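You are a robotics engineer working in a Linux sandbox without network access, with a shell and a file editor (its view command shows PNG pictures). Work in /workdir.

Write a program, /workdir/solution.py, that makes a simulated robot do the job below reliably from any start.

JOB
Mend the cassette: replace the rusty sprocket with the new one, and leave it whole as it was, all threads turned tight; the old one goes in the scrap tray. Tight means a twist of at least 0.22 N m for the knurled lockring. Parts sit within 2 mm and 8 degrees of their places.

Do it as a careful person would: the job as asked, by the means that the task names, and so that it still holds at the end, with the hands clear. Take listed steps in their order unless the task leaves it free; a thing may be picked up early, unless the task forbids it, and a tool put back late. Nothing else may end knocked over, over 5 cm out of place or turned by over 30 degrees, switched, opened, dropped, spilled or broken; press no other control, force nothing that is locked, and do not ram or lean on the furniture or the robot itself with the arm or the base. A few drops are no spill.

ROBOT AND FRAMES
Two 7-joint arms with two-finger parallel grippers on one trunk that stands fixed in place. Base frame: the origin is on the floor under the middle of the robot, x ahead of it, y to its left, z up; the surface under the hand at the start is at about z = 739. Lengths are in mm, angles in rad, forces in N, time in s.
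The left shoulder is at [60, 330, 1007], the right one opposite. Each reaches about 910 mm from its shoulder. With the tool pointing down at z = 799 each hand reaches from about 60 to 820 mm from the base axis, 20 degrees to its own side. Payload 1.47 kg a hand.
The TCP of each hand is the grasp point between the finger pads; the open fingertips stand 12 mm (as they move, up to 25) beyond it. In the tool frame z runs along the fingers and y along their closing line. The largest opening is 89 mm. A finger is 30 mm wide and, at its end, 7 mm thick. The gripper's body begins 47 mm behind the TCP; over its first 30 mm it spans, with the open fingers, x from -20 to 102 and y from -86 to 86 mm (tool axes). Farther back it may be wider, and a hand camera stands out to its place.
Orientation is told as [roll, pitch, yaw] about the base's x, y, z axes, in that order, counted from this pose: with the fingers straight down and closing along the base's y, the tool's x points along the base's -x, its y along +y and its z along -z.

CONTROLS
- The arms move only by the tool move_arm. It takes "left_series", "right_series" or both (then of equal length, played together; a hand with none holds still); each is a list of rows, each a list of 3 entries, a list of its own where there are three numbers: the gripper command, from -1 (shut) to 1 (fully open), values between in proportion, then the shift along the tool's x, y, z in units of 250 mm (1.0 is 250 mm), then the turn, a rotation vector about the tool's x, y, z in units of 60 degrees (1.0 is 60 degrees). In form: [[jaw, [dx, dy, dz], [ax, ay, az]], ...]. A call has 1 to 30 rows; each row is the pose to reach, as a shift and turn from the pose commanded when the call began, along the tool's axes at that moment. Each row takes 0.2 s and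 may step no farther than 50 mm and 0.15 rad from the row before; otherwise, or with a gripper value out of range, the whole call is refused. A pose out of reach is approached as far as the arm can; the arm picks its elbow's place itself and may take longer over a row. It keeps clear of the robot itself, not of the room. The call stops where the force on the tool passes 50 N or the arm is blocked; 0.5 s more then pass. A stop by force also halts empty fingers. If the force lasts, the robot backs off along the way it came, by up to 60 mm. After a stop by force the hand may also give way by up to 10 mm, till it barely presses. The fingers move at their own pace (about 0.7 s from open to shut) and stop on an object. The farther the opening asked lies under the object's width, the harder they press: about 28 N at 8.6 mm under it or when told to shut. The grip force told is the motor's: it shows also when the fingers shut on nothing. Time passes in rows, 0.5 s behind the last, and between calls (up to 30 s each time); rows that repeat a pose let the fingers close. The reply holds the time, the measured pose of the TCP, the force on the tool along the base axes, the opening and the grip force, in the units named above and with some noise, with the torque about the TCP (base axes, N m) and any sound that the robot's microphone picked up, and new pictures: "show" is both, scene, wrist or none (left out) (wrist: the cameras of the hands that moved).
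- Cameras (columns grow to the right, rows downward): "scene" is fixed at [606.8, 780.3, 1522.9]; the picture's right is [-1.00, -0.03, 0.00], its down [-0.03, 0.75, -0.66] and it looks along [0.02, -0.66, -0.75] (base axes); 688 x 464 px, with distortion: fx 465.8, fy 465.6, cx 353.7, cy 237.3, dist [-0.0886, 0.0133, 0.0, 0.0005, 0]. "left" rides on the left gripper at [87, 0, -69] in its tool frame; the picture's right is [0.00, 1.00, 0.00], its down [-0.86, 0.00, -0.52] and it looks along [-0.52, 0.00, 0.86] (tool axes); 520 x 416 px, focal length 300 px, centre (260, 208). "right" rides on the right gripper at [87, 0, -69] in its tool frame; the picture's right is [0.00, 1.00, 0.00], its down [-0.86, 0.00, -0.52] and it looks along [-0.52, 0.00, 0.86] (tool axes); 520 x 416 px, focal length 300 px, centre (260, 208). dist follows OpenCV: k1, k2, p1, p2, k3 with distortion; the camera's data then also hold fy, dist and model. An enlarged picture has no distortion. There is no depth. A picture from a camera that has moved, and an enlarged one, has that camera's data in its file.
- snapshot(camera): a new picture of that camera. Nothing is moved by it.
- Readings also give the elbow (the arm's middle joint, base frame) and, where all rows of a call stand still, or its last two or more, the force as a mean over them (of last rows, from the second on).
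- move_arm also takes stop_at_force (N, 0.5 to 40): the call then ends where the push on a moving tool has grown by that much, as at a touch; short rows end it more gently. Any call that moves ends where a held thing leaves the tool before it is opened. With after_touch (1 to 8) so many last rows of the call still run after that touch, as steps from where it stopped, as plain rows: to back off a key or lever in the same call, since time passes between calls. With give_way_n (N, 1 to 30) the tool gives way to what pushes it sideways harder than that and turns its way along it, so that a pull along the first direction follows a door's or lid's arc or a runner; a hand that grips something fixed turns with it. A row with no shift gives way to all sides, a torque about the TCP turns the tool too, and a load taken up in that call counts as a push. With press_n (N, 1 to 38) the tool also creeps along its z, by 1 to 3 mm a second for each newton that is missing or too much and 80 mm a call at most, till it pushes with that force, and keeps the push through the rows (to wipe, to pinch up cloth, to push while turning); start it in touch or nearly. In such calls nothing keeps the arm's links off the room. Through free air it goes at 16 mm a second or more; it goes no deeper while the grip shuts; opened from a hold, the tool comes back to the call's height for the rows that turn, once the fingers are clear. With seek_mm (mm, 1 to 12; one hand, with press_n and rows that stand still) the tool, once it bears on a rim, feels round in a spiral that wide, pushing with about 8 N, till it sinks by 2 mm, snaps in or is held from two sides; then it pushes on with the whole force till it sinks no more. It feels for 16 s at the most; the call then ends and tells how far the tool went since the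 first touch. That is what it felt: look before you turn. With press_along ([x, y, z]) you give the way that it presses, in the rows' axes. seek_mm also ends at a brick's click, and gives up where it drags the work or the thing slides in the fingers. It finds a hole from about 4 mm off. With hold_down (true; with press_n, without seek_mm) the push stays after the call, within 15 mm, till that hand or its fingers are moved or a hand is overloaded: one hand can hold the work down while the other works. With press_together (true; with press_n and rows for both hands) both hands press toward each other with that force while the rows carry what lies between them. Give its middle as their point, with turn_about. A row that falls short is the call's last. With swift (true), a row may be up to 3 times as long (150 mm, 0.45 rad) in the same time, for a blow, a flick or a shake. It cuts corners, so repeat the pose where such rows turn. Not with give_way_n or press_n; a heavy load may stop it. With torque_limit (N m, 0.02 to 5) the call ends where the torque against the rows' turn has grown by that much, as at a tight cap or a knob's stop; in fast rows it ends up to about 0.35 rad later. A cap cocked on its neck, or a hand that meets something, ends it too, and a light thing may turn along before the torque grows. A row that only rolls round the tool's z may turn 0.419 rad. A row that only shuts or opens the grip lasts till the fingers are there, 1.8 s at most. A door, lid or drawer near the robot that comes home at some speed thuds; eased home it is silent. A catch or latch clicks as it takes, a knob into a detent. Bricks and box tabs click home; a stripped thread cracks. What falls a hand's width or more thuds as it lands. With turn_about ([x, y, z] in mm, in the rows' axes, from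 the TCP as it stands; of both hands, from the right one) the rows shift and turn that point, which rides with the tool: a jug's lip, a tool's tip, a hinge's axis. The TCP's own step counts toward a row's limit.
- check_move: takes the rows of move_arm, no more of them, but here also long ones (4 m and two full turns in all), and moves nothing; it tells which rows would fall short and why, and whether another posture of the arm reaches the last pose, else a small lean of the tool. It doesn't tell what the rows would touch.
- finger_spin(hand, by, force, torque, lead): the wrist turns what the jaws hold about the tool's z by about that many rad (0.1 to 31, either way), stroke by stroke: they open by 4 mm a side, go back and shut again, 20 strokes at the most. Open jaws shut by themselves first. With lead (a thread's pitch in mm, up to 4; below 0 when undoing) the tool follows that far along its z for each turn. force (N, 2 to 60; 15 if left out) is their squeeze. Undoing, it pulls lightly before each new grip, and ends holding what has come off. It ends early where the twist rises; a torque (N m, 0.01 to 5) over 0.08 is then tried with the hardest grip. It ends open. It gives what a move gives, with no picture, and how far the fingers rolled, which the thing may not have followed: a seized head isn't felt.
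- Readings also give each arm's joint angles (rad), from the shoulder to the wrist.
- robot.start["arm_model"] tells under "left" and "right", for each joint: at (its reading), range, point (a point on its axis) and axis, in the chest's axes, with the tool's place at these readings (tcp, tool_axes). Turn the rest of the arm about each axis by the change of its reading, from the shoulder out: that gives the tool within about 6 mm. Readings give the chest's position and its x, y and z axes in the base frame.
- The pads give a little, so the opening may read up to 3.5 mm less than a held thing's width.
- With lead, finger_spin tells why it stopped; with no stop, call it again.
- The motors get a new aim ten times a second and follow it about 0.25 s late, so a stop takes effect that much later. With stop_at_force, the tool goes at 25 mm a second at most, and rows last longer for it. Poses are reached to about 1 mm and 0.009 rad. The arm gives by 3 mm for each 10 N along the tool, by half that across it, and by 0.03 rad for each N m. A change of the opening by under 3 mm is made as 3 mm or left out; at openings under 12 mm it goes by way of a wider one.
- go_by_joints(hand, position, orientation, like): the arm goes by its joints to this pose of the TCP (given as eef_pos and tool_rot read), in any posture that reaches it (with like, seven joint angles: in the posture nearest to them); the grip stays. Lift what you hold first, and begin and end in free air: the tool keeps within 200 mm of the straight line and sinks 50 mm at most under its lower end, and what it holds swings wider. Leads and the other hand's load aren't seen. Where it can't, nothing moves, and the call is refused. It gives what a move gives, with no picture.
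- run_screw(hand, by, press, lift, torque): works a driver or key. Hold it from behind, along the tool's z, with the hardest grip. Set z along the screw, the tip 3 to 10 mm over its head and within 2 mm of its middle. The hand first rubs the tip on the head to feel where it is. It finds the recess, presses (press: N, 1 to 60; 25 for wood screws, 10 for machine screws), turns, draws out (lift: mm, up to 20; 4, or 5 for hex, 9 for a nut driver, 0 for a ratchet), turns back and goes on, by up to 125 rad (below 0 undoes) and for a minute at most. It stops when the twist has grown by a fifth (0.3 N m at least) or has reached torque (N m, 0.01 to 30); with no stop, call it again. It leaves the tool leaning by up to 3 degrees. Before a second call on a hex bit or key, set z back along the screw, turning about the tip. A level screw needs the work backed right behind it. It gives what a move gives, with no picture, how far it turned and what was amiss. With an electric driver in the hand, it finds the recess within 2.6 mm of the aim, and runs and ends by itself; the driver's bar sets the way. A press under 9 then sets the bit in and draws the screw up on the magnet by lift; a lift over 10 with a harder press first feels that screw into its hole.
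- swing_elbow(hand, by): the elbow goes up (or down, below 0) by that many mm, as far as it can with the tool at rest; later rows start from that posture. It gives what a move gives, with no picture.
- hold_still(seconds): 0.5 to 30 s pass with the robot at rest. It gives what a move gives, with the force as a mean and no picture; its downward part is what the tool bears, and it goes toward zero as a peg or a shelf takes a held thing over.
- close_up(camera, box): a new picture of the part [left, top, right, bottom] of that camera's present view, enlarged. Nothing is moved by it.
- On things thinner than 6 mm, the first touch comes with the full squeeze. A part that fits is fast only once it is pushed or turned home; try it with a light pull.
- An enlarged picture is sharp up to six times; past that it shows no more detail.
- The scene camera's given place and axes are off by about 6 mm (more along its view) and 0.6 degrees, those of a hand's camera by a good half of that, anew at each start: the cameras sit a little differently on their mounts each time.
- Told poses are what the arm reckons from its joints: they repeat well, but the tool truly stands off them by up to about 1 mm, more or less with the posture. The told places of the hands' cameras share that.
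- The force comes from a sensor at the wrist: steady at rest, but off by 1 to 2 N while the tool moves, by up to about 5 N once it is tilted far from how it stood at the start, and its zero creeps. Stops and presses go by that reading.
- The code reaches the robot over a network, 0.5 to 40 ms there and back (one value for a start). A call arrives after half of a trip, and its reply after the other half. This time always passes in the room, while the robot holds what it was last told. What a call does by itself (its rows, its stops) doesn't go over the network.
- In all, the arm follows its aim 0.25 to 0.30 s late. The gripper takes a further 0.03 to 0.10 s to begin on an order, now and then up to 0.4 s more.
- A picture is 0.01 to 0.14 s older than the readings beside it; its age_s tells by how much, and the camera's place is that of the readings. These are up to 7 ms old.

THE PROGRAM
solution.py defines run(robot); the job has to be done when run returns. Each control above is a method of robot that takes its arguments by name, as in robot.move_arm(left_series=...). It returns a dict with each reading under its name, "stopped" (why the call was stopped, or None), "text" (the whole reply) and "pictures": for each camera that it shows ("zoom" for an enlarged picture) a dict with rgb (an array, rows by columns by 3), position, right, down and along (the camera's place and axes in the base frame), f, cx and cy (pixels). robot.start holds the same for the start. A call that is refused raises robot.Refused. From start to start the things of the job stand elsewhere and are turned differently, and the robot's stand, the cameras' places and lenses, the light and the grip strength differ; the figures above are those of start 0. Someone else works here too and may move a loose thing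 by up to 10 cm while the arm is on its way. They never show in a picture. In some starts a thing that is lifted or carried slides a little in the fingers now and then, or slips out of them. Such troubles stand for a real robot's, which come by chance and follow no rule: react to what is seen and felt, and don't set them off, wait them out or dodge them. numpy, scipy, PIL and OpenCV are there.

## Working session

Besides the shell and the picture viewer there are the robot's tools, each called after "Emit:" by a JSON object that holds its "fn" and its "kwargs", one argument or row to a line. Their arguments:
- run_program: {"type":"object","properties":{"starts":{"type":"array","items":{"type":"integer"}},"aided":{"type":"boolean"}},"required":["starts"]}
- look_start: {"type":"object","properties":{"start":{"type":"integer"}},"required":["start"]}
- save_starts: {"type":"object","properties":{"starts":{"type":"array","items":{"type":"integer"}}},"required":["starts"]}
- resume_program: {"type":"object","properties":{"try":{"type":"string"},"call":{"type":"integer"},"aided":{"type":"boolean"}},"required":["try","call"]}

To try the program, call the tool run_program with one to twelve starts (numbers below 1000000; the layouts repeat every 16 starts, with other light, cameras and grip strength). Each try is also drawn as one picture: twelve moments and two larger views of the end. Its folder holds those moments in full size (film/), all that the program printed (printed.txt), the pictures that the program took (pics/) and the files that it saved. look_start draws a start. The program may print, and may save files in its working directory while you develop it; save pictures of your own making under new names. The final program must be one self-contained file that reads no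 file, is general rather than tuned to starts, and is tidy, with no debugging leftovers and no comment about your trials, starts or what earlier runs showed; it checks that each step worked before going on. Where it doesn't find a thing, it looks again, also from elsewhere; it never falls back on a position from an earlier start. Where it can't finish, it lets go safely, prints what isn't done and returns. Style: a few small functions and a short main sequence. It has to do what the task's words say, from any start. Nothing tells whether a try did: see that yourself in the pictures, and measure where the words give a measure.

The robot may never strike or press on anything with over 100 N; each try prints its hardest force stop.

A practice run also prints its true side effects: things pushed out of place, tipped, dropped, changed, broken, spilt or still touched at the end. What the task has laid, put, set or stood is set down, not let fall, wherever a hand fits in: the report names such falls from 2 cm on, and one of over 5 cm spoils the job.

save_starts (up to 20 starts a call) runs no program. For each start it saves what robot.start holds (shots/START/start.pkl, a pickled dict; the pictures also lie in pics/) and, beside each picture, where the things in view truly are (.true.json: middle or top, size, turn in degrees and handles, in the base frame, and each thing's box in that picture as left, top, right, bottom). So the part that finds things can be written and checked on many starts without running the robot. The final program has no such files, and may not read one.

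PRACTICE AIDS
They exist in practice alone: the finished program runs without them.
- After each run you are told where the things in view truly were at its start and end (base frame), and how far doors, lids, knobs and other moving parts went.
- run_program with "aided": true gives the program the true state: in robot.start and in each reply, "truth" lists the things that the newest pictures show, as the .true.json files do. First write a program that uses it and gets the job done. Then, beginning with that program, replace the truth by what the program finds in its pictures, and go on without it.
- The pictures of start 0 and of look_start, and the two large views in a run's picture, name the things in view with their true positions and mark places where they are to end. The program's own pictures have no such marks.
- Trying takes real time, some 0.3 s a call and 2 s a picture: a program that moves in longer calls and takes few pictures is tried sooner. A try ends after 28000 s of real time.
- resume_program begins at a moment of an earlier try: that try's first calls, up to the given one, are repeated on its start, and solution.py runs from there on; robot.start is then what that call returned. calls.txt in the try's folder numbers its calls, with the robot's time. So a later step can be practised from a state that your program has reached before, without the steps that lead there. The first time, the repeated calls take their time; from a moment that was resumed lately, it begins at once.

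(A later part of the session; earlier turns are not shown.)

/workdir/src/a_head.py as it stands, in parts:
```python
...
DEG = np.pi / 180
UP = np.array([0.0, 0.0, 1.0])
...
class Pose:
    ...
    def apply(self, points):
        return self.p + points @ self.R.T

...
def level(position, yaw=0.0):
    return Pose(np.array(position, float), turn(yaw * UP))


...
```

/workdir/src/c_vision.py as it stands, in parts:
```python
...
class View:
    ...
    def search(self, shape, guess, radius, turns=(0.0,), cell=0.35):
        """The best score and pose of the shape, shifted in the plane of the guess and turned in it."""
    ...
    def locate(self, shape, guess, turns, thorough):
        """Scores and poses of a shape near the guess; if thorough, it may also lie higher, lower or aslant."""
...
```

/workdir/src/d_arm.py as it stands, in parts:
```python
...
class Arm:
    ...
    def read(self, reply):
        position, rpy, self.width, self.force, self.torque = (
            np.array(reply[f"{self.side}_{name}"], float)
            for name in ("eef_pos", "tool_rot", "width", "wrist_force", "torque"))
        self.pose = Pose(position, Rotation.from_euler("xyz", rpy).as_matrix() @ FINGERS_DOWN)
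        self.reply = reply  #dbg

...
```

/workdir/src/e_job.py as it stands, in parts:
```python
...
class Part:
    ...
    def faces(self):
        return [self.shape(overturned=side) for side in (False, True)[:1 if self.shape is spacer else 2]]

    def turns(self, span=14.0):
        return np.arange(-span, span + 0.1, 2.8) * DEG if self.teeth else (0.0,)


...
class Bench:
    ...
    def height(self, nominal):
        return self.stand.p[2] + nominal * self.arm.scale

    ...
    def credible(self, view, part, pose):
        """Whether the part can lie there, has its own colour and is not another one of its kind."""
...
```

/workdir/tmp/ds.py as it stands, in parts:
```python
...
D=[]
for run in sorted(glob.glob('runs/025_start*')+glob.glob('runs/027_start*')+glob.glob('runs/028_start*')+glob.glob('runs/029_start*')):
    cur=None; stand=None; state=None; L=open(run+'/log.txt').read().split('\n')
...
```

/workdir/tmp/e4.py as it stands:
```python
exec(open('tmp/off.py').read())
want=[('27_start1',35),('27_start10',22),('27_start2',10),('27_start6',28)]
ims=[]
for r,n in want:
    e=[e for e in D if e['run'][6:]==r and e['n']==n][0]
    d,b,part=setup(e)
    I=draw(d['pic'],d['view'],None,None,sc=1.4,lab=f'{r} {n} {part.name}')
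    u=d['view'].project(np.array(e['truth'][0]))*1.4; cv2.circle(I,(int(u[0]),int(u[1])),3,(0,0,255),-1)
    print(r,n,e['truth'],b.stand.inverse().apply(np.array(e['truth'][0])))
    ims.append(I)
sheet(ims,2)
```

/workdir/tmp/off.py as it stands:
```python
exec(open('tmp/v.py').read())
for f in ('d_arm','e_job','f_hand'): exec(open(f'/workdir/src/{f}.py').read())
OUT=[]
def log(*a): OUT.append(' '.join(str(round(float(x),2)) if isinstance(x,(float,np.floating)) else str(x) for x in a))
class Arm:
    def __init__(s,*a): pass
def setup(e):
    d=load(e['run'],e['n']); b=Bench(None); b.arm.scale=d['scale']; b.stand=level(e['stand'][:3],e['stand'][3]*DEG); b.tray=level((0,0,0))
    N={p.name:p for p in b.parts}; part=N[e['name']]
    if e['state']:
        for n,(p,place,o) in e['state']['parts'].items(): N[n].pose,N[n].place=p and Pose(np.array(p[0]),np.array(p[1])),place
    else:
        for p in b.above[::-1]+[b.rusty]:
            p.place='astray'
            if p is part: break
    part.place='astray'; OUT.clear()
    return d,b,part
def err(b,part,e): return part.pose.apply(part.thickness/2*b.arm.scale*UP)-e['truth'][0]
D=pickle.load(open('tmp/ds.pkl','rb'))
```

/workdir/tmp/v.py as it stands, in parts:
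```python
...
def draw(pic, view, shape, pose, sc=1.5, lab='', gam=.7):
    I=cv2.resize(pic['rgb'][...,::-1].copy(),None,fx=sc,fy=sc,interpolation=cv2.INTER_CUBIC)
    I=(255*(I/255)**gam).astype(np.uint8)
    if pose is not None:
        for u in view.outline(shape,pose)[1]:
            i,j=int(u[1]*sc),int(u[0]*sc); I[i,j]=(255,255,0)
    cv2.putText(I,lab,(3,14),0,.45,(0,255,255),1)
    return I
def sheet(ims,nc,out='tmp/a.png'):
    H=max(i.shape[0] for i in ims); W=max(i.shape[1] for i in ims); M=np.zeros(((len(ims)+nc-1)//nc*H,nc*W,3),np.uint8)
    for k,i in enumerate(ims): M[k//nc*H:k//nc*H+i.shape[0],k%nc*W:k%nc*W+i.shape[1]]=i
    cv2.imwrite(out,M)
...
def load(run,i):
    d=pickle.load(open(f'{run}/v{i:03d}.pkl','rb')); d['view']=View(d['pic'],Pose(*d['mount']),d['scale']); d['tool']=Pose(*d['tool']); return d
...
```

```bash
cd /workdir; awk '/^STATE.*rusty/{n=48} n>0{print; n--}' runs/030_start9/log.txt | cut -c1-200
```

```text
STATE 15 rusty sprocket hub -> tray t=763.3
      t=764.6 [410.3 131.4 878.7] yaw=91.1 w=88.8 [-0.5  0.  -0.8] Tz=-0.02 [ 0.7 -0.1 -1. ]  
      t=766.3 [590.4 283.7 895.8] yaw=90.1 w=88.8 [-0.6  0.1 -0.4] Tz=-0.02 [ 0.5  0.3 -1.6]  
      t=767.5 [589.6 284.2 895.6] yaw=90.1 w=88.8 [-0.7  0.1 -0.5] Tz=-0.02 [ 0.5  0.3 -1.6]  
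   picture 63
stand 0.61 0.62 [589.85 284.39 735.24] -81.68
      t=769.4 [589.  284.3 843.1] yaw=98.7 w=64.8 [-0.6  0.2 -0.3] Tz=-0.02 [ 0.5  0.4 -1.5]  
      t=770.3 [590.5 284.9 843. ] yaw=98.2 w=64.8 [-1.   0.2 -0.2] Tz=-0.02 [ 0.5  0.4 -1.5]  
      t=771.3 [590.4 284.9 843. ] yaw=98.2 w=64.8 [-0.9  0.1 -0.2] Tz=-0.02 [ 0.5  0.4 -1.5]  
      t=772.2 [589.7 284.2 843.2] yaw=98.7 w=64.8 [-0.7  0.5 -0.5] Tz=-0.02 [ 0.5  0.4 -1.5]  
      t=773.8 [589.8 284.  834.4] yaw=98.7 w=64.8 [-0.7  0.2 -0.2] Tz=-0.02 [ 0.5  0.4 -1.5] {'stop_at_force': 3} 
      t=774.9 [590.  284.  834.7] yaw=98.7 w=64.8 [-0.7  0.3 -0.4] Tz=-0.02 [ 0.5  0.4 -1.5]  
depth [ 0.4   0.09 -0.3 ]
      t=776.4 [589.7 284.5 834.9] yaw=98.7 w=58.4 [-0.7  0.3 -0.4] Tz=-0.02 [ 0.5  0.4 -1.5]  
grasped rusty sprocket 59.07 [ 0.23 -0.17 18.91] [-0.7  0.3 -0.4]
      t=778.4 [589.7 284.4 855.3] yaw=98.7 w=58.4 [-0.9  0.4 -0.6] Tz=-0.03 [ 0.5  0.4 -1.5] {'stop_at_force': 10} 
      t=779.1 [589.1 284.6 878.5] yaw=98.8 w=58.4 [-0.6  0.7 -0.8] Tz=-0.02 [ 0.5  0.3 -1.4]  
      t=781.1 [615.7  37.6 878.2] yaw=152.4 w=58.4 [-0.5  0.6 -0.1] Tz=-0.02 [ 0.8  0.7 -0.2]  
      t=782.5 [615.3  37.8 821.5] yaw=152.4 w=58.4 [-0.3  0.5 -0.2] Tz=-0.03 [ 0.8  0.7 -0.2]  
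   picture 64
tray [0.81 0.85 0.86 0.85 0.82 0.78 0.78] 0.21
      t=786.2 [615.   38.  773.7] yaw=152.4 w=58.4 [-0.8  0.2  0. ] Tz=-0.02 [ 0.8  0.8 -0.2] {'stop_at_force': 3} 
      t=790.4 [615.2  37.3 760.6] yaw=152.4 w=58.4 [-0.6 -0.1  0.1] Tz=-0.02 [ 0.8  0.8 -0.2] {'stop_at_force': 3} stopped in row 18 : F
   picture 65
tray [0.8  0.87 0.9  0.86 0.84 0.8  0.83] 0.21
released rusty sprocket [615.48  37.41 741.69] 6.44
      t=791.4 [615.2  37.3 760.5] yaw=152.4 w=67.6 [-0.5  0.  -0.1] Tz=-0.02 [ 0.8  0.8 -0.2]  
STATE 16 new sprocket peg -> hub t=791.4
      t=792.5 [614.4  38.6 877.1] yaw=152.4 w=88.0 [-0.7  0.6 -2.3] Tz=-0.02 [ 0.8  0.7 -0.2]  
      t=795.7 [496.3 610.3 878.9] yaw=103.4 w=88.0 [-0.4  0.1 -1.3] Tz=-0.02 [ 0.1  0.3 -2.1]  
      t=797.0 [495.9 610.4 818.2] yaw=103.5 w=88.0 [-0.7  0.2 -1.1] Tz=-0.02 [ 0.   0.4 -2.1]  
   picture 66
sight new sprocket 0.0 [500.54 633.88 751.02] [ 3.8  23.9  -0.14] -42.44 0.43 0.7 False [0. 0.]
sight new sprocket 0.0 [500.54 633.88 751.02] [ 3.8  23.9  -0.14] -42.44 0.43 0.7 True [0. 0.]
      t=809.4 [496.1 609.8 878.5] yaw=103.5 w=88.0 [-0.6  0.3 -1.5] Tz=-0.02 [ 0.   0.3 -2.1]  
      t=810.9 [496.1 661.8 976.6] yaw=90.1 w=88.8 [-0.5  0.5 -0.6] Tz=0.06 [-0.4  0.6 -2.5]  heard: thud
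      t=812.0 [496.1 661.6 976.4] yaw=90.1 w=88.8 [-0.5  0.4 -0.5] Tz=0.05 [-0.4  0.6 -2.5]  
   picture 67
scan 0.35 [509.65 700.47 737.22] 0.0
scan 0.18 [512.85 521.53 751.07] 0.0
      t=816.1 [399.8 552.2 976.5] yaw=90.2 w=88.8 [-0.6  0.8 -0.4] Tz=0.06 [-0.2 -0.  -2.4]  
      t=817.2 [399.9 552.1 976.6] yaw=90.1 w=88.8 [-0.8  0.9 -0.5] Tz=0.07 [-0.2 -0.  -2.4]  
   picture 68
scan 0.2 [511.52 516.49 751.07] 0.0
      t=820.1 [649.8 552.5 975.5] yaw=90.1 w=88.8 [-0.5  0.4 -1.3] Tz=0.06 [-0.3  0.8 -2.2]  
      t=821.3 [649.6 552.6 977.2] yaw=90.2 w=88.8 [-0.7  0.4 -0.8] Tz=0.07 [-0.3  0.9 -2.2]  
   picture 69
scan 0.2 [512.1  524.84 751.07] 0.0
```

View /workdir/runs/030_start9/film.png

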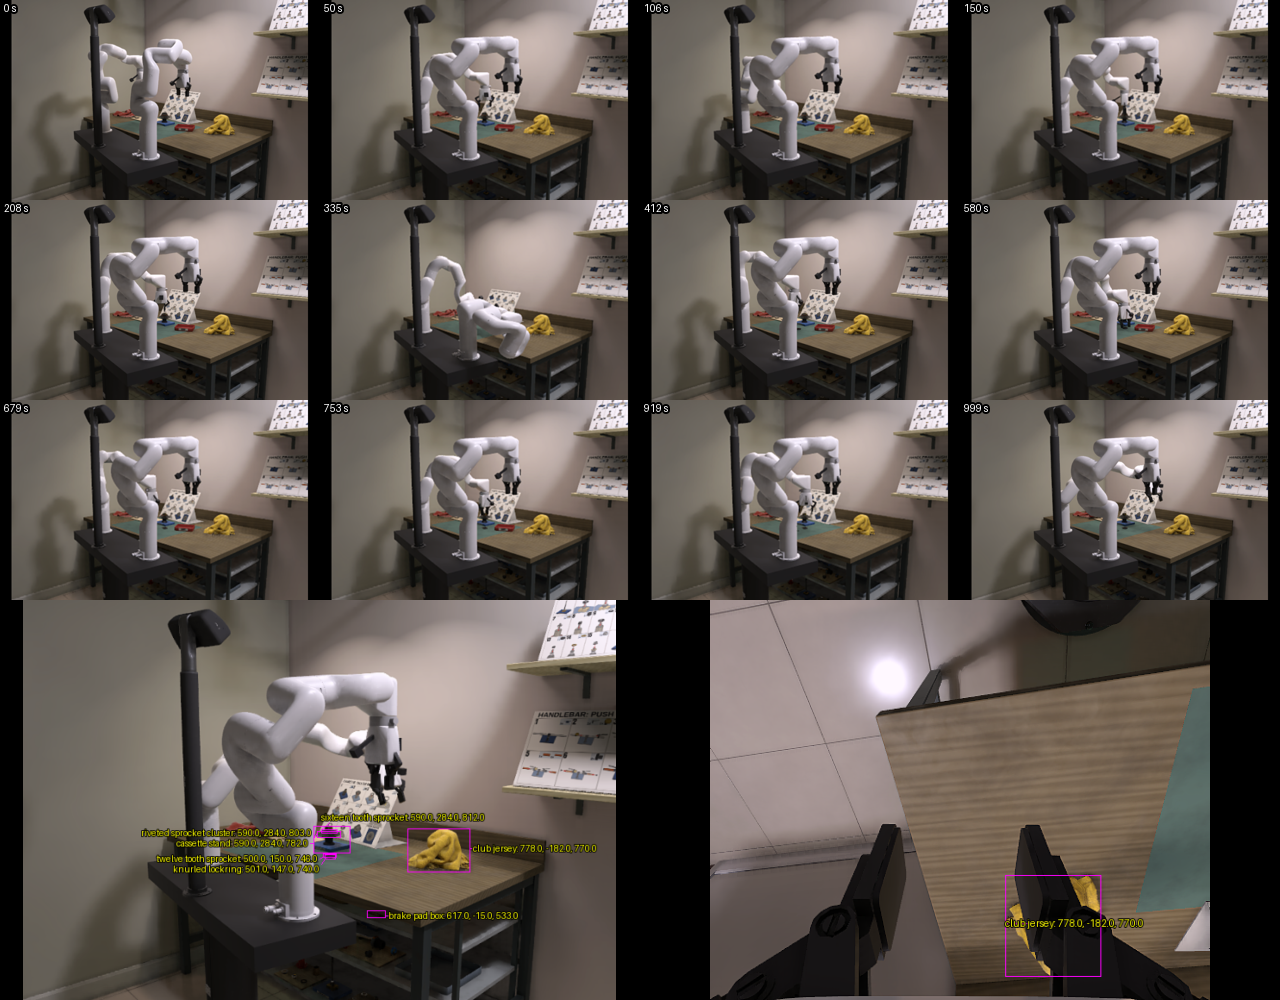

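```bash
cd /workdir && cat pm.py | head -20; python3 - <<'EOF'
exec(open('/workdir/tmp/v.py').read())
ims=[]
for n in (64,65,66,67):
    d=load('runs/030_start9',n); ims.append(draw(d['pic'],d['view'],None,None,sc=.8,lab=str(n)))
sheet(ims,4)
EOF
```

```text
import sys, pickle, cv2, numpy as np
out,nc,sc,R=sys.argv[1],int(sys.argv[2]),float(sys.argv[3]),sys.argv[4]
ims=[]
for n in sys.argv[5:]:
    i=cv2.resize(pickle.load(open(f'{R}/{n}.pkl','rb'))['pic']['rgb'][...,::-1].copy(),None,fx=sc,fy=sc,interpolation=cv2.INTER_AREA); cv2.putText(i,n,(3,14),0,.45,(0,255,255),1); ims.append(i)
H=max(i.shape[0] for i in ims); W=max(i.shape[1] for i in ims); M=np.zeros(((len(ims)+nc-1)//nc*H,nc*W,3),np.uint8)
for k,i in enumerate(ims): M[k//nc*H:k//nc*H+i.shape[0],k%nc*W:k%nc*W+i.shape[1]]=i
cv2.imwrite(out,M)
```

View /workdir/tmp/a.png

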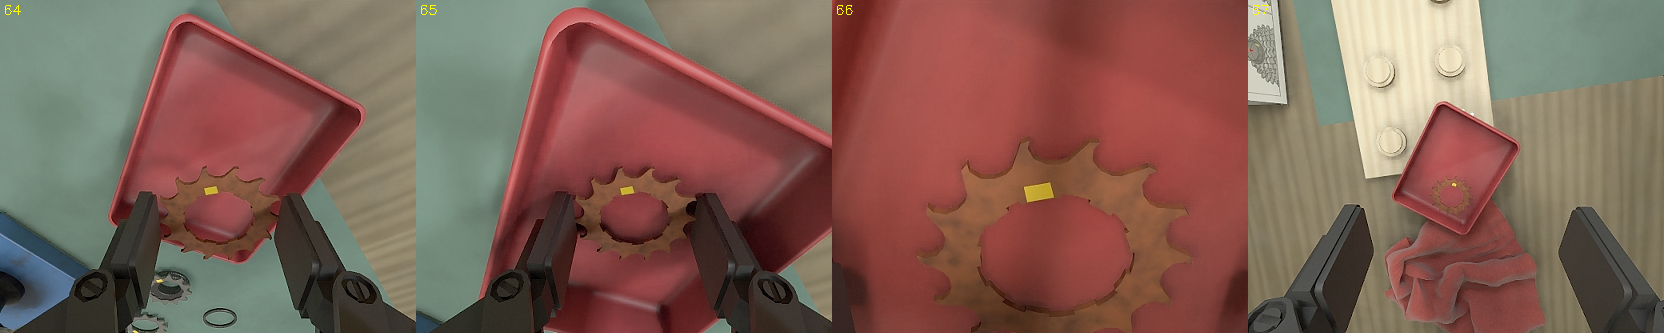

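```bash
cd /workdir && for s in 10 11; do echo == $s; awk '/^STATE.*new sprocket peg/{n=1} /^held new|^DROP/{n=0} n>0{print}' runs/030_start$s/log.txt | grep -v 'picture\|mark' | sed 's/Tz=[^{]*//' | cut -c1-120 | grep -v "^      t=.*w=\(88\|6[3-9]\)" ; done; grep -h '^levered' runs/030*/log.txt runs/028*/log.txt runs/026*/log.txt | awk '{printf "%s ", $2}'
```

```text
== 10
STATE 10 new sprocket peg -> hub t=424.6
sight new sprocket 0.72 [557.63 462.42 761.07] [-0.06  0.1  -0.33] -34.53 0.04 0.12 False [0.72 0.59]
depth [ 0.4  -0.11  0.25]
      t=436.6 [558.  462.2 777.6] yaw=100.7 w=58.3 [-0.9 -0.5  1.9] 
grasped new sprocket 59.06 [-0.22  0.32 16.53] [-0.9 -0.5  1.9]
      t=438.1 [558.4 462.3 777.6] yaw=100.7 w=58.3 [-3.3 -1.3  7.7] {'press_n': 6} 
      t=440.7 [555.4 461.7 781.1] yaw=100.2 w=58.3 [-1.9 -0.4  6. ] {'press_n': 6} 
      t=442.8 [554.7 461.7 791. ] yaw=100.4 w=58.3 [-0.8  0.  -0.7] 
levered -2.6 [-2.93 -0.72 13.75]
      t=445.0 [558.1 462.9 777.4] yaw=100.6 w=58.3 [ 0.  -0.1 -0.7] 
      t=446.5 [558.5 463.1 777.2] yaw=100.6 w=58.3 [-1.3 -0.1  5.8] {'press_n': 6} 
      t=449.1 [561.7 463.5 780.3] yaw=100.8 w=58.3 [-2.  -1.   7.8] {'press_n': 6} 
      t=451.2 [561.  462.7 789.1] yaw=100.6 w=58.3 [ 0.2 -0.6 -1.1] 
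levered -3.0 [ 3.37  0.28 11.85]
      t=453.2 [556.7 462.8 777.6] yaw=100.4 w=58.3 [-0.6 -0.4 -1.2] 
      t=454.7 [558.4 463.5 776.9] yaw=100.4 w=58.3 [-4.8 -1.4 11. ] {'press_n': 10} 
      t=457.3 [555.4 463.  779.9] yaw=100.3 w=58.3 [-4.4 -0.7 11.6] {'press_n': 10} 
      t=459.9 [553.3 462.5 790.5] yaw=100.2 w=58.3 [-1.1  0.1 -0.8] 
levered -2.7 [-4.33  0.08 13.25]
      t=461.8 [558.  461.8 777.7] yaw=100.6 w=58.3 [-0.3 -0.2 -0.8] 
      t=463.4 [559.2 462.2 775.2] yaw=100.6 w=58.3 [-5.2 -1.1 11.6] {'press_n': 10} 
      t=465.9 [564.9 463.4 779.5] yaw=100.6 w=58.3 [-2.1 -1.2 11.9] {'press_n': 10} 
      t=468.4 [561.9 462.8 789.1] yaw=100.6 w=58.3 [ 0.  -0.8 -1.1] 
levered -3.0 [ 4.27  0.38 11.85]
      t=470.4 [556.5 462.6 777.5] yaw=100.6 w=58.3 [-0.6 -0.4 -0.7] 
MISHAP new sprocket the new sprocket is stuck on its peg
STATE 11 new sprocket peg -> hub t=470.4
sight new sprocket 0.34 [554.31 467.13 752.05] [-2.    4.2  -0.54] -8.82 3.42 0.12 False [0.34 0.28]
sight new sprocket 0.62 [557.4  462.74 761.08] [ 1.09 -0.19  8.49] -8.56 0.21 0.11 True [0.61 0.62]
depth [ 0.1   0.74 -0.45]
      t=500.1 [558.  463.3 776.9] yaw=100.8 w=58.3 [-0.7 -0.6 -0.7] 
grasped new sprocket 59.06 [ 0.45  0.7  15.82] [-0.7 -0.6 -0.7]
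      t=501.6 [558.7 463.3 777.1] yaw=100.8 w=58.3 [-1.4 -0.4  5.5] {'press_n': 6} 
      t=504.2 [555.8 462.8 780.3] yaw=100.8 w=58.3 [-1.8  0.3  6.1] {'press_n': 6} 
      t=506.3 [554.1 462.6 789.8] yaw=100.8 w=58.3 [-1.3 -0.1 -0.8] 
levered -0.1 [-2.9  -0.69 12.05]
      t=507.5 [553.3 462.7 887.2] yaw=100.8 w=58.3 [-0.9 -0.2 -1. ] 
      t=509.8 [626.5 133.3 904.5] yaw=50.3 w=58.3 [-0.7 -0.4 -1. ] 
      t=510.9 [626.6 133.3 904.7] yaw=50.3 w=58.3 [-0.6 -0.3 -0.9] 
stand 0.54 0.55 [628.38 133.89 743.7 ] -84.56
== 11
STATE 16 new sprocket peg -> hub t=638.8
sight new sprocket 0.72 [705.42 427.56 748.81] [ 0.09  0.33 -0.04] -43.85 0.1 0.1 False [0.72 0.61]
      t=648.4 [705.4 427.9 778.3] yaw=113.6 w=62.1 [ 0.3 -0.3  0. ] 
      t=650.4 [705.3 428.1 764.8] yaw=113.6 w=62.1 [-0.1 -0.6  0. ] {'stop_at_force': 3} 
      t=651.6 [705.4 428.1 765.1] yaw=113.6 w=62.1 [ 0.  -0.6  0. ] 
      t=652.5 [704.7 427.1 766.3] yaw=113.6 w=62.1 [-0.2 -0.3  0.2] 
      t=653.5 [705.5 428.1 766. ] yaw=113.6 w=62.1 [-0.3 -0.3  0.1] 
depth [-0.32  0.44  0.27]
      t=655.0 [706.2 428.  766.3] yaw=113.7 w=55.7 [-0.4 -0.3  2.5] 
grasped new sprocket 59.17 [ 0.14  0.89 17.49] [-0.4 -0.3  2.5]
      t=656.6 [706.4 428.  766.3] yaw=113.7 w=55.7 [-2.2 -0.7  6.8] {'press_n': 6} 
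      t=659.1 [703.1 426.4 769.7] yaw=113.7 w=55.7 [-0.7  0.3  6. ] {'press_n': 6} 
      t=661.3 [702.5 425.9 778.8] yaw=113.7 w=55.7 [-0.1  0.  -0.4] 
levered -2.9 [-3.38 -1.45 12.85]
      t=663.3 [706.1 427.2 766.4] yaw=113.7 w=55.7 [ 0.  -0.3  0.6] 
      t=664.8 [706.6 427.4 766.4] yaw=113.7 w=55.7 [-1.2 -1.   5.7] {'press_n': 6} 
      t=667.4 [710.5 429.2 769.4] yaw=113.7 w=55.7 [-0.6 -0.2  5.4] {'press_n': 6} 
      t=669.5 [709.3 428.8 778.5] yaw=113.8 w=55.7 [ 0.  -0.3 -0.1] 
levered -2.6 [ 3.42  1.45 12.55]
      t=671.5 [705.5 427.6 767.3] yaw=113.8 w=55.7 [ 0.1  0.1 -0.3] 
      t=673.1 [706.6 427.5 766.2] yaw=113.8 w=55.7 [-2.9 -0.2  9.6] {'press_n': 10} 
      t=675.6 [704.1 426.1 767.8] yaw=113.6 w=55.7 [-3.5 -0.1 11.5] {'press_n': 10} 
      t=678.0 [702.5 426.3 777.9] yaw=113.6 w=55.7 [-0.3 -0.2 -0.6] 
levered -3.1 [-3.38 -1.05 11.95]
      t=680.0 [705.6 427.1 765.8] yaw=113.7 w=55.7 [-0.4  0.5  0.1] 
      t=681.5 [706.7 427.3 765.4] yaw=113.7 w=55.7 [-5.3  0.  10.8] {'press_n': 10} 
      t=684.1 [711.5 429.  767.4] yaw=113.8 w=55.7 [-2.  -0.4 10.4] {'press_n': 10} 
      t=686.7 [708.1 428.2 776.1] yaw=113.7 w=55.7 [ 0.4 -0.4 -0.2] 
levered -2.7 [ 2.22  0.85 10.15]
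      t=688.4 [706.2 427.4 766.5] yaw=113.7 w=55.7 [ 0.  -0.4 -0.4] 
MISHAP new sprocket the new sprocket is stuck on its peg
STATE 17 new sprocket peg -> hub t=688.4
sight new sprocket 0.57 [704.75 428.69 745.34] [-0.57  1.89  5.52] 7.5 2.12 0.08 False [0.52 0.57]
sight new sprocket 0.7 [705.97 426.93 748.78] [0.65 0.13 8.96] 7.52 0.11 0.08 True [0.64 0.7 ]
      t=706.6 [705.6 427.1 777.8] yaw=113.6 w=61.6 [ 0.2  0.2 -0.4] 
      t=708.6 [705.8 427.2 765.2] yaw=113.7 w=61.6 [ 0.2 -0.3 -0.3] {'stop_at_force': 3} 
      t=709.7 [706.  427.1 765.6] yaw=113.6 w=61.6 [ 0.2 -0.2 -0.2] 
depth [-0.1   0.14 -0.1 ]
      t=711.2 [706.  427.1 765.7] yaw=113.7 w=55.7 [ 0.1 -0.2 -0.1] 
grasped new sprocket 59.17 [ 0.11  0.03 16.92] [ 0.1 -0.2 -0.1]
      t=712.8 [707.  427.2 765.5] yaw=113.7 w=55.7 [-0.2  0.1  5.5] {'press_n': 6} 
      t=715.4 [703.9 425.5 768.6] yaw=113.6 w=55.7 [-1.4  0.3  5.7] {'press_n': 6} 
      t=717.5 [702.4 425.7 777.6] yaw=113.6 w=55.7 [ 0.1  0.  -0.2] 
levered -0.1 [-3.57 -1.23 11.9 ]
      t=718.7 [701.9 426.1 870.1] yaw=113.6 w=55.7 [ 0.1  0.8 -0.9] 
-0.5 -0.3 -2.6 -3.0 -2.7 -3.0 -0.1 -2.9 -2.6 -3.1 -2.7 -0.1 -2.4 -0.3 0.0 -0.6 -0.3 -0.3 -2.7 -0.2 -0.1 -0.2 -0.5 -0.2 -0.2 0.2 -0.2 -0.6 -0.3 -2.7 -0.4 -0.5 -0.4 -0.3 -0.7 -2.7 -0.1 0.1 0.2 -0.5 -0.1 -0.5 -0.4 -2.8 0.0 -2.7 -3.1 -0.4 -0.3 -0.6 
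```

```bash
cd /workdir && for s in 7 9; do echo == $s; grep -v '^      t=' runs/030_start$s/log.txt | grep -B9 -A3 'MISHAP.*clearly' | cut -c1-150 | grep -v '^depth\|^STATE'; done; grep -h '^held lockring' runs/030*/log.txt runs/028*/log.txt runs/026*/log.txt | awk '{print $3}' | sort | tr '\n' ' '
```

```text
== 7
spot -46.0 -12.0 92.0
   picture 26
sight lockring 0.7 [430.65   1.73 751.39] [0.65 1.73 5.5 ] 0.83 27.79 -0.15 True [0.7  0.35]
plan -0.67 89.33 27.79 0.0
grasped lockring 40.63 [11.43 -0.12 20.03] [-1.   0.7  3.2]
   picture 27
held lockring 0.18 [13.6  -0.35 20.51] [ 2.17 -0.24  0.48] [-0.91 -0.62 -0.01]
held lockring 0.16 [16.38  0.06 17.36] [ 4.96  0.18 -2.68] [ 1.09  0.82 -0.02]
MISHAP lockring the lockring does not show clearly in the fingers
TRUTH [(([552.0, 44.0, 794.0], 7.0, 28), array([  57., -155.,   48.]))]
   picture 28
== 9
spot -42.0 -22.0 94.39
   picture 32
sight lockring 0.75 [424.92  20.17 739.61] [0.92 2.17 4.36] 0.37 27.49 -0.13 True [0.75 0.41]
plan -0.7 89.76 27.49 0.0
grasped lockring 39.65 [11.47 -0.06 21.53] [ 0.6 -0.5  2.1]
   picture 33
held lockring 0.22 [11.12  1.98 21.82] [-0.36  2.04  0.28] [-1.72 -0.67  0.01]
held lockring 0.29 [19.5  -0.82 12.92] [ 8.03 -0.76 -8.62] [-1.31 18.72  0.17]
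MISHAP lockring the lockring does not show clearly in the fingers
TRUTH [(([444.0, 199.0, 783.0], 88.0, 28), array([  63., -157.,   48.]))]
DROP [  50. -154.  144.]
--
scan 0.93 [445.26 156.91 737.22] 0.0
   picture 37
sight lockring 0.76 [445.87 158.82 740.74] [0.61 1.9  3.52] 0.14 28.42 -0.13 True [0.76 0.4 ]
plan -0.41 89.89 28.42 0.0
grasped lockring 39.65 [10.95  0.13 20.07] [-0.8 -0.3  2.8]
   picture 38
held lockring 0.19 [12.32  1.5  20.66] [1.37 1.38 0.59] [-1.88  0.14  0.  ]
held lockring 0.31 [19.96 -1.03 12.33] [ 9.01 -1.16 -7.74] [-0.53 19.46  0.06]
MISHAP lockring the lockring does not show clearly in the fingers
TRUTH [(([433.0, 234.0, 783.0], 94.0, 29), array([  27., -163.,   48.]))]
   picture 39
0.16 0.18 0.19 0.22 0.29 0.31 0.35 0.35 0.46 0.48 0.48 0.49 0.49 0.49 0.5 0.5 0.5 0.5 0.51 0.51 0.51 0.51 0.51 0.51 0.52 0.52 0.52 0.52 0.52 0.52 0.52 0.52 0.52 0.52 0.52 0.53 0.53 0.54 0.54 0.54 0.54 0.54 0.54 0.54 0.54 0.54 0.54 0.54 0.54 0.54 0.54 0.54 0.55 0.55 0.55 0.55 0.55 0.55 0.55 0.55 0.55 0.55 0.55 0.55 0.56 0.56 0.56 0.56 0.56 0.56 0.56 0.56 0.56 0.56 0.56 0.56 0.57 0.57 0.57 0.57 0.57 0.57 0.57 0.58 
```

```bash
cd /workdir && python3 - <<'EOF'
import re,glob
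out=[]
for r in sorted(glob.glob('runs/02[4-8]*/log.txt')+glob.glob('runs/030*/log.txt')):
    f0=None; last=None
    for l in open(r):
        m=re.search(r'w=\S+ \[\s*(\S+)\s+(\S+)\s+(\S+?)\s*\]',l)
        if m: last=float(m.group(3))
        if l.startswith('sight new'): f0=last
        if l.startswith('levered'): out.append(f'{last-f0:.1f}({l.split()[1]})')
print(' '.join(out))
EOF
sed -i "s/glob.glob('runs\/028_start\*')+glob.glob('runs\/029_start\*')/glob.glob('runs\/030_start*')/" tmp/ds.py; python3 tmp/ds.py; cat > tmp/e7.py <<'EOF'
exec(open('tmp/off.py').read())
cv2.setNumThreads(1)
def job(e):
    d,b,part=setup(e); T=np.array(e['truth'][0]); v=d['view']; g=e['guess']
    if g is None or np.linalg.norm((g-T)[:2])>28 or abs(g[2]-T[2])>25: return
    C=[(s*b.credible(v,part,p),p.tilt/DEG,k,p.apply(part.thickness/2*b.arm.scale*UP)-T,p.p[2]-b.height(0)) for k,sh in enumerate(part.faces()) for s,p in v.locate(sh,level(g),part.turns(),True)]
    return e['run'][6:],e['n'],part.name,e['truth'][2],C
from multiprocessing import Pool
R=[r for r in Pool(2).map(job,[e for e in D if not e['wide'] and ('lock' in e['name'] or 'spacer' in e['name'])]) if r]
pickle.dump(R,open('tmp/e7.pkl','wb'))
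EOF
time python3 tmp/e7.py; cat > tmp/e8.py <<'EOF'
import pickle,numpy as np
R=pickle.load(open('tmp/e7.pkl','rb')); n=0
for run,k,name,tt,C in R:
    t=min(tt,180-tt); face=int(tt>90 and 'lock' in name)
    good=[c for c in C if abs(c[1]-t)<8 and c[2]==face and np.linalg.norm(c[3])<5]; bad=[c for c in C if abs(c[1]-t)>=8 and c[2]==face]
    g=max([c[0] for c in good] or [0]); b=max(bad or [(0,0,0,0,0)],key=lambda c:c[0]); n+=1
    if b[0]>0.85*g: print(run,k,name[:5],f'true {tt:.0f}: {g:.2f}  rival {b[1]:.0f}: {b[0]:.2f} z={b[4]:.1f}')
print(n)
EOF
python3 tmp/e8.py
```

```text
-0.5(-0.6) -0.2(-0.3) -2.5(-2.5) -0.4(-0.4) 0.0(0.0) -1.8(-2.3) -0.2(-0.7) 0.1(0.0) -2.9(-2.7) -0.3(-0.1) -0.2(0.1) -0.4(0.2) -0.4(-0.5) -0.1(-0.1) -0.3(-0.5) -0.4(-0.4) -2.7(-2.8) 0.1(0.0) -2.7(-2.7) -2.7(-3.1) 0.0(-0.4) -0.3(-0.3) -0.7(-0.6) -0.2(-0.5) -0.2(-0.2) -0.2(-0.2) -0.5(0.2) -0.1(-0.2) -0.6(-0.6) -0.7(-0.3) -2.8(-2.7) -0.5(-0.4) -0.3(-0.5) -0.2(-0.4) 0.0(-0.3) -0.6(-0.7) -0.4(-0.5) -0.1(-0.3) 0.0(-2.6) -0.4(-3.0) -0.1(-2.7) -0.4(-3.0) -0.2(-0.1) -0.9(-2.9) -0.6(-2.6) -1.1(-3.1) -0.7(-2.7) -0.1(-0.1) -2.4(-2.4) -0.3(-0.3) 0.1(0.0) -0.4(-0.6) -0.4(-0.3) -0.3(-0.3) -2.5(-2.7) 0.0(-0.2) -0.1(-0.1) 0.1(-0.2)
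464 172
25_start13 12 lockr true 0: 0.54  rival 37: 0.50 z=92.2
25_start8 12 lockr true 0: 0.55  rival 53: 0.48 z=90.9
25_start9 12 lockr true 0: 0.56  rival 24: 0.49 z=96.5
27_start2 32 lockr true 180: 0.78  rival 14: 0.67 z=18.6
27_start2 36 lockr true 180: 0.79  rival 14: 0.67 z=18.6
27_start5 17 lockr true 0: 0.73  rival 27: 0.71 z=4.7
30_start11 37 lower true 20: 0.66  rival 4: 0.70 z=72.4
30_start11 38 lower true 20: 0.00  rival 5: 0.66 z=70.5
30_start11 40 lower true 20: 0.00  rival 5: 0.69 z=73.3
30_start11 42 lower true 17: 0.00  rival 35: 0.67 z=71.8
30_start11 44 lower true 12: 0.00  rival 41: 0.78 z=78.2
30_start15 26 lockr true 0: 0.70  rival 30: 0.68 z=5.1
30_start2 52 upper true 0: 0.77  rival 22: 0.68 z=81.7
30_start3 19 lockr true 0: 0.76  rival 27: 0.66 z=4.7
30_start3 22 lockr true 0: 0.74  rival 10: 0.70 z=10.0
30_start3 36 lower true 0: 0.98  rival 9: 0.85 z=5.6
30_start4 21 lockr true 147: 0.71  rival 23: 0.66 z=11.7
30_start4 62 lower true 11: 0.65  rival 43: 0.75 z=76.6
30_start4 63 lower true 11: 0.81  rival 34: 0.72 z=75.5
30_start6 22 lockr true 0: 0.80  rival 8: 0.75 z=7.3
30_start6 25 lockr true 0: 0.72  rival 21: 0.67 z=4.2
30_start6 26 lockr true 0: 0.74  rival 29: 0.70 z=5.2
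30_start7 21 lockr true 180: 0.00  rival 15: 0.62 z=4.5
30_start7 23 lockr true 180: 0.00  rival 8: 0.64 z=1.9
30_start7 26 lockr true 0: 0.68  rival 28: 0.70 z=5.4
30_start9 32 lockr true 0: 0.70  rival 27: 0.75 z=4.4
30_start9 37 lockr true 0: 0.71  rival 28: 0.76 z=5.4
105
real	2m44.986s
user	5m16.040s
sys	0m0.618s
```

```bash
cd /workdir && ./dl 030_start11 230 | sed -n '5,16p'; echo; ./dl 030_start1 230 | tail -14; sed -i "s/^want=.*/want=[('30_start11',37),('30_start11',38),('30_start11',42),('30_start11',44),('30_start4',62),('30_start7',21),('30_start7',23),('30_start9',32)]/; s/sc=1.4/sc=.75/; s/)\*1.4/)*.75/; s/sheet(ims,2)/sheet(ims,4)/" tmp/e4.py && python3 tmp/e4.py
```

```text
   T [(([582.0, -19.0, 733.0], -90.0, 0), ([ 119., -131., 2.]))];plan -0.61 90.0 0.0 0.0;grasped upper spacer 40.79;rel;grasped 13 55.24;rel;grasped lower spacer 40.79;
DROP [ 59. -67. 139.];
   T [(([720.0, 91.0, 818.0], -92.0, 20), ([-0., -1., 87.])), (([586.0, 183.0, 733.0], -90.0, 0), ([ -83., -141., 2.]))];plan -3.15 89.6 13.94 0.0;!! something is in the way to the lower spacer;
   T [(([720.0, 91.0, 818.0], -92.0, 20), ([-0., -1., 87.])), (([586.0, 183.0, 733.0], -90.0, 0), ([ -83., -141., 2.]))];plan -3.43 66.39 16.22 0.0;!! something is in the way to the lower spacer;
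   T [(([721.0, 90.0, 817.0], -92.0, 17), ([ 1., -0., 86.])), (([586.0, 183.0, 733.0], -90.0, 0), ([ -83., -141., 2.]))];plan -4.03 106.76 35.05 0.0;!! something is in the way to the lower spacer;
   T [(([721.0, 91.0, 817.0], -92.0, 12), ([-0., -0., 86.])), (([586.0, 183.0, 733.0], -90.0, 0), ([ -83., -141., 2.]))];plan -4.01 112.36 1.83 0.75;grasped lower spacer 40.79;!! the hand does not get to where it has to be;
   T [(([583.0, -21.0, 741.0], -116.0, 11), ([ 121., -131., 10.])), (([586.0, 183.0, 733.0], -90.0, 0), ([ -83., -141., 2.]))];
DROP [ 120. -132. 67.];
   T [(([594.0, -6.0, 733.0], -112.0, 0), ([ 105., -121., 2.])), (([586.0, 183.0, 733.0], -90.0, 0), ([ -83., -141., 2.]))];plan -0.47 45.05 0.0 0.0;grasped lower spacer 40.79;
DROP [ 119. -197. 29.];
   T [(([517.0, -14.0, 733.0], -67.0, 0), ([ 118., -197., 2.]))];plan -0.66 89.97 0.0 0.0;grasped lower spacer 40.79;rel;grasped rusty 59.17;rel;grasped new 59.17;!! the new is stuck on its peg;grasped new 59.17;
DROP [-43. -5. 154.];

   T [(([536.0, 62.0, 740.0], -86.0, 21), ([ 37., -154., 10.]))];plan -0.74 69.89 21.72 0.0;grasped 12 51.18;rel;grasped upper spacer 40.72;
DROP [ -51. -153. 30.];
   T [(([550.0, 148.0, 732.0], -90.0, 0), ([ -51., -153., 2.]))];plan -0.66 -67.49 0.0 0.0;grasped upper spacer 40.72;
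DROP [ 108. -111. 144.];
   T [];plan -0.63 67.74 0.0 0.0;grasped upper spacer 40.72;
DROP [ -59. -152. 67.];
   T [(([553.0, 159.0, 732.0], 161.0, 180), ([ -62., -152., 2.]))];plan -0.59 -66.83 0.0 0.0;grasped upper spacer 41.12;
DROP [ 58. -122. 144.];
   T [(([557.0, 50.0, 740.0], 41.0, 154), ([ 45., -131., 10.]))];plan -1.38 177.54 25.58 0.0;!! something is in the way to the upper spacer;
   T [(([557.0, 50.0, 740.0], 41.0, 154), ([ 45., -131., 10.]))];plan -1.86 177.52 25.58 0.0;!! something is in the way to the upper spacer;
   T [(([557.0, 50.0, 740.0], 41.0, 154), ([ 45., -131., 10.]))];plan -2.25 39.66 25.51 0.0;!! the upper spacer is not squarely in the fingers;
   T [(([563.0, 38.0, 735.0], 34.0, 171), ([ 56., -124., 5.]))];plan -1.77 157.7 1.96 0.15;grasped upper spacer 41.53;rel;grasped 13 55.14;rel;grasped lower spacer 40.72;rel;grasped rusty 59.2;rel;grasped new 58.89;rel;grasped low
   T [(([533.0, 80.0, 780.0], -159.0, 3), ([ 18., -160., 50.]))];

30_start11 37 ([720.0, 91.0, 818.0], -92.0, 20.0) [-0.1  -1.41 86.65]
30_start11 38 ([720.0, 91.0, 818.0], -92.0, 20.0) [-0.1  -1.41 86.65]
30_start11 42 ([721.0, 90.0, 817.0], -92.0, 17.0) [ 0.83 -0.35 85.65]
30_start11 44 ([721.0, 91.0, 817.0], -92.0, 12.0) [-0.16 -0.41 85.65]
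30_start4 62 ([635.0, 166.0, 819.0], -90.0, 11.0) [ 0.97  0.09 86.61]
30_start7 21 ([523.0, 47.0, 750.0], 12.0, 180.0) [  57.89 -184.22    4.11]
30_start7 23 ([523.0, 47.0, 750.0], 12.0, 180.0) [  57.89 -184.22    4.11]
30_start9 32 ([424.0, 18.0, 740.0], 88.0, 0.0) [ 239.49 -203.02    4.75]
```

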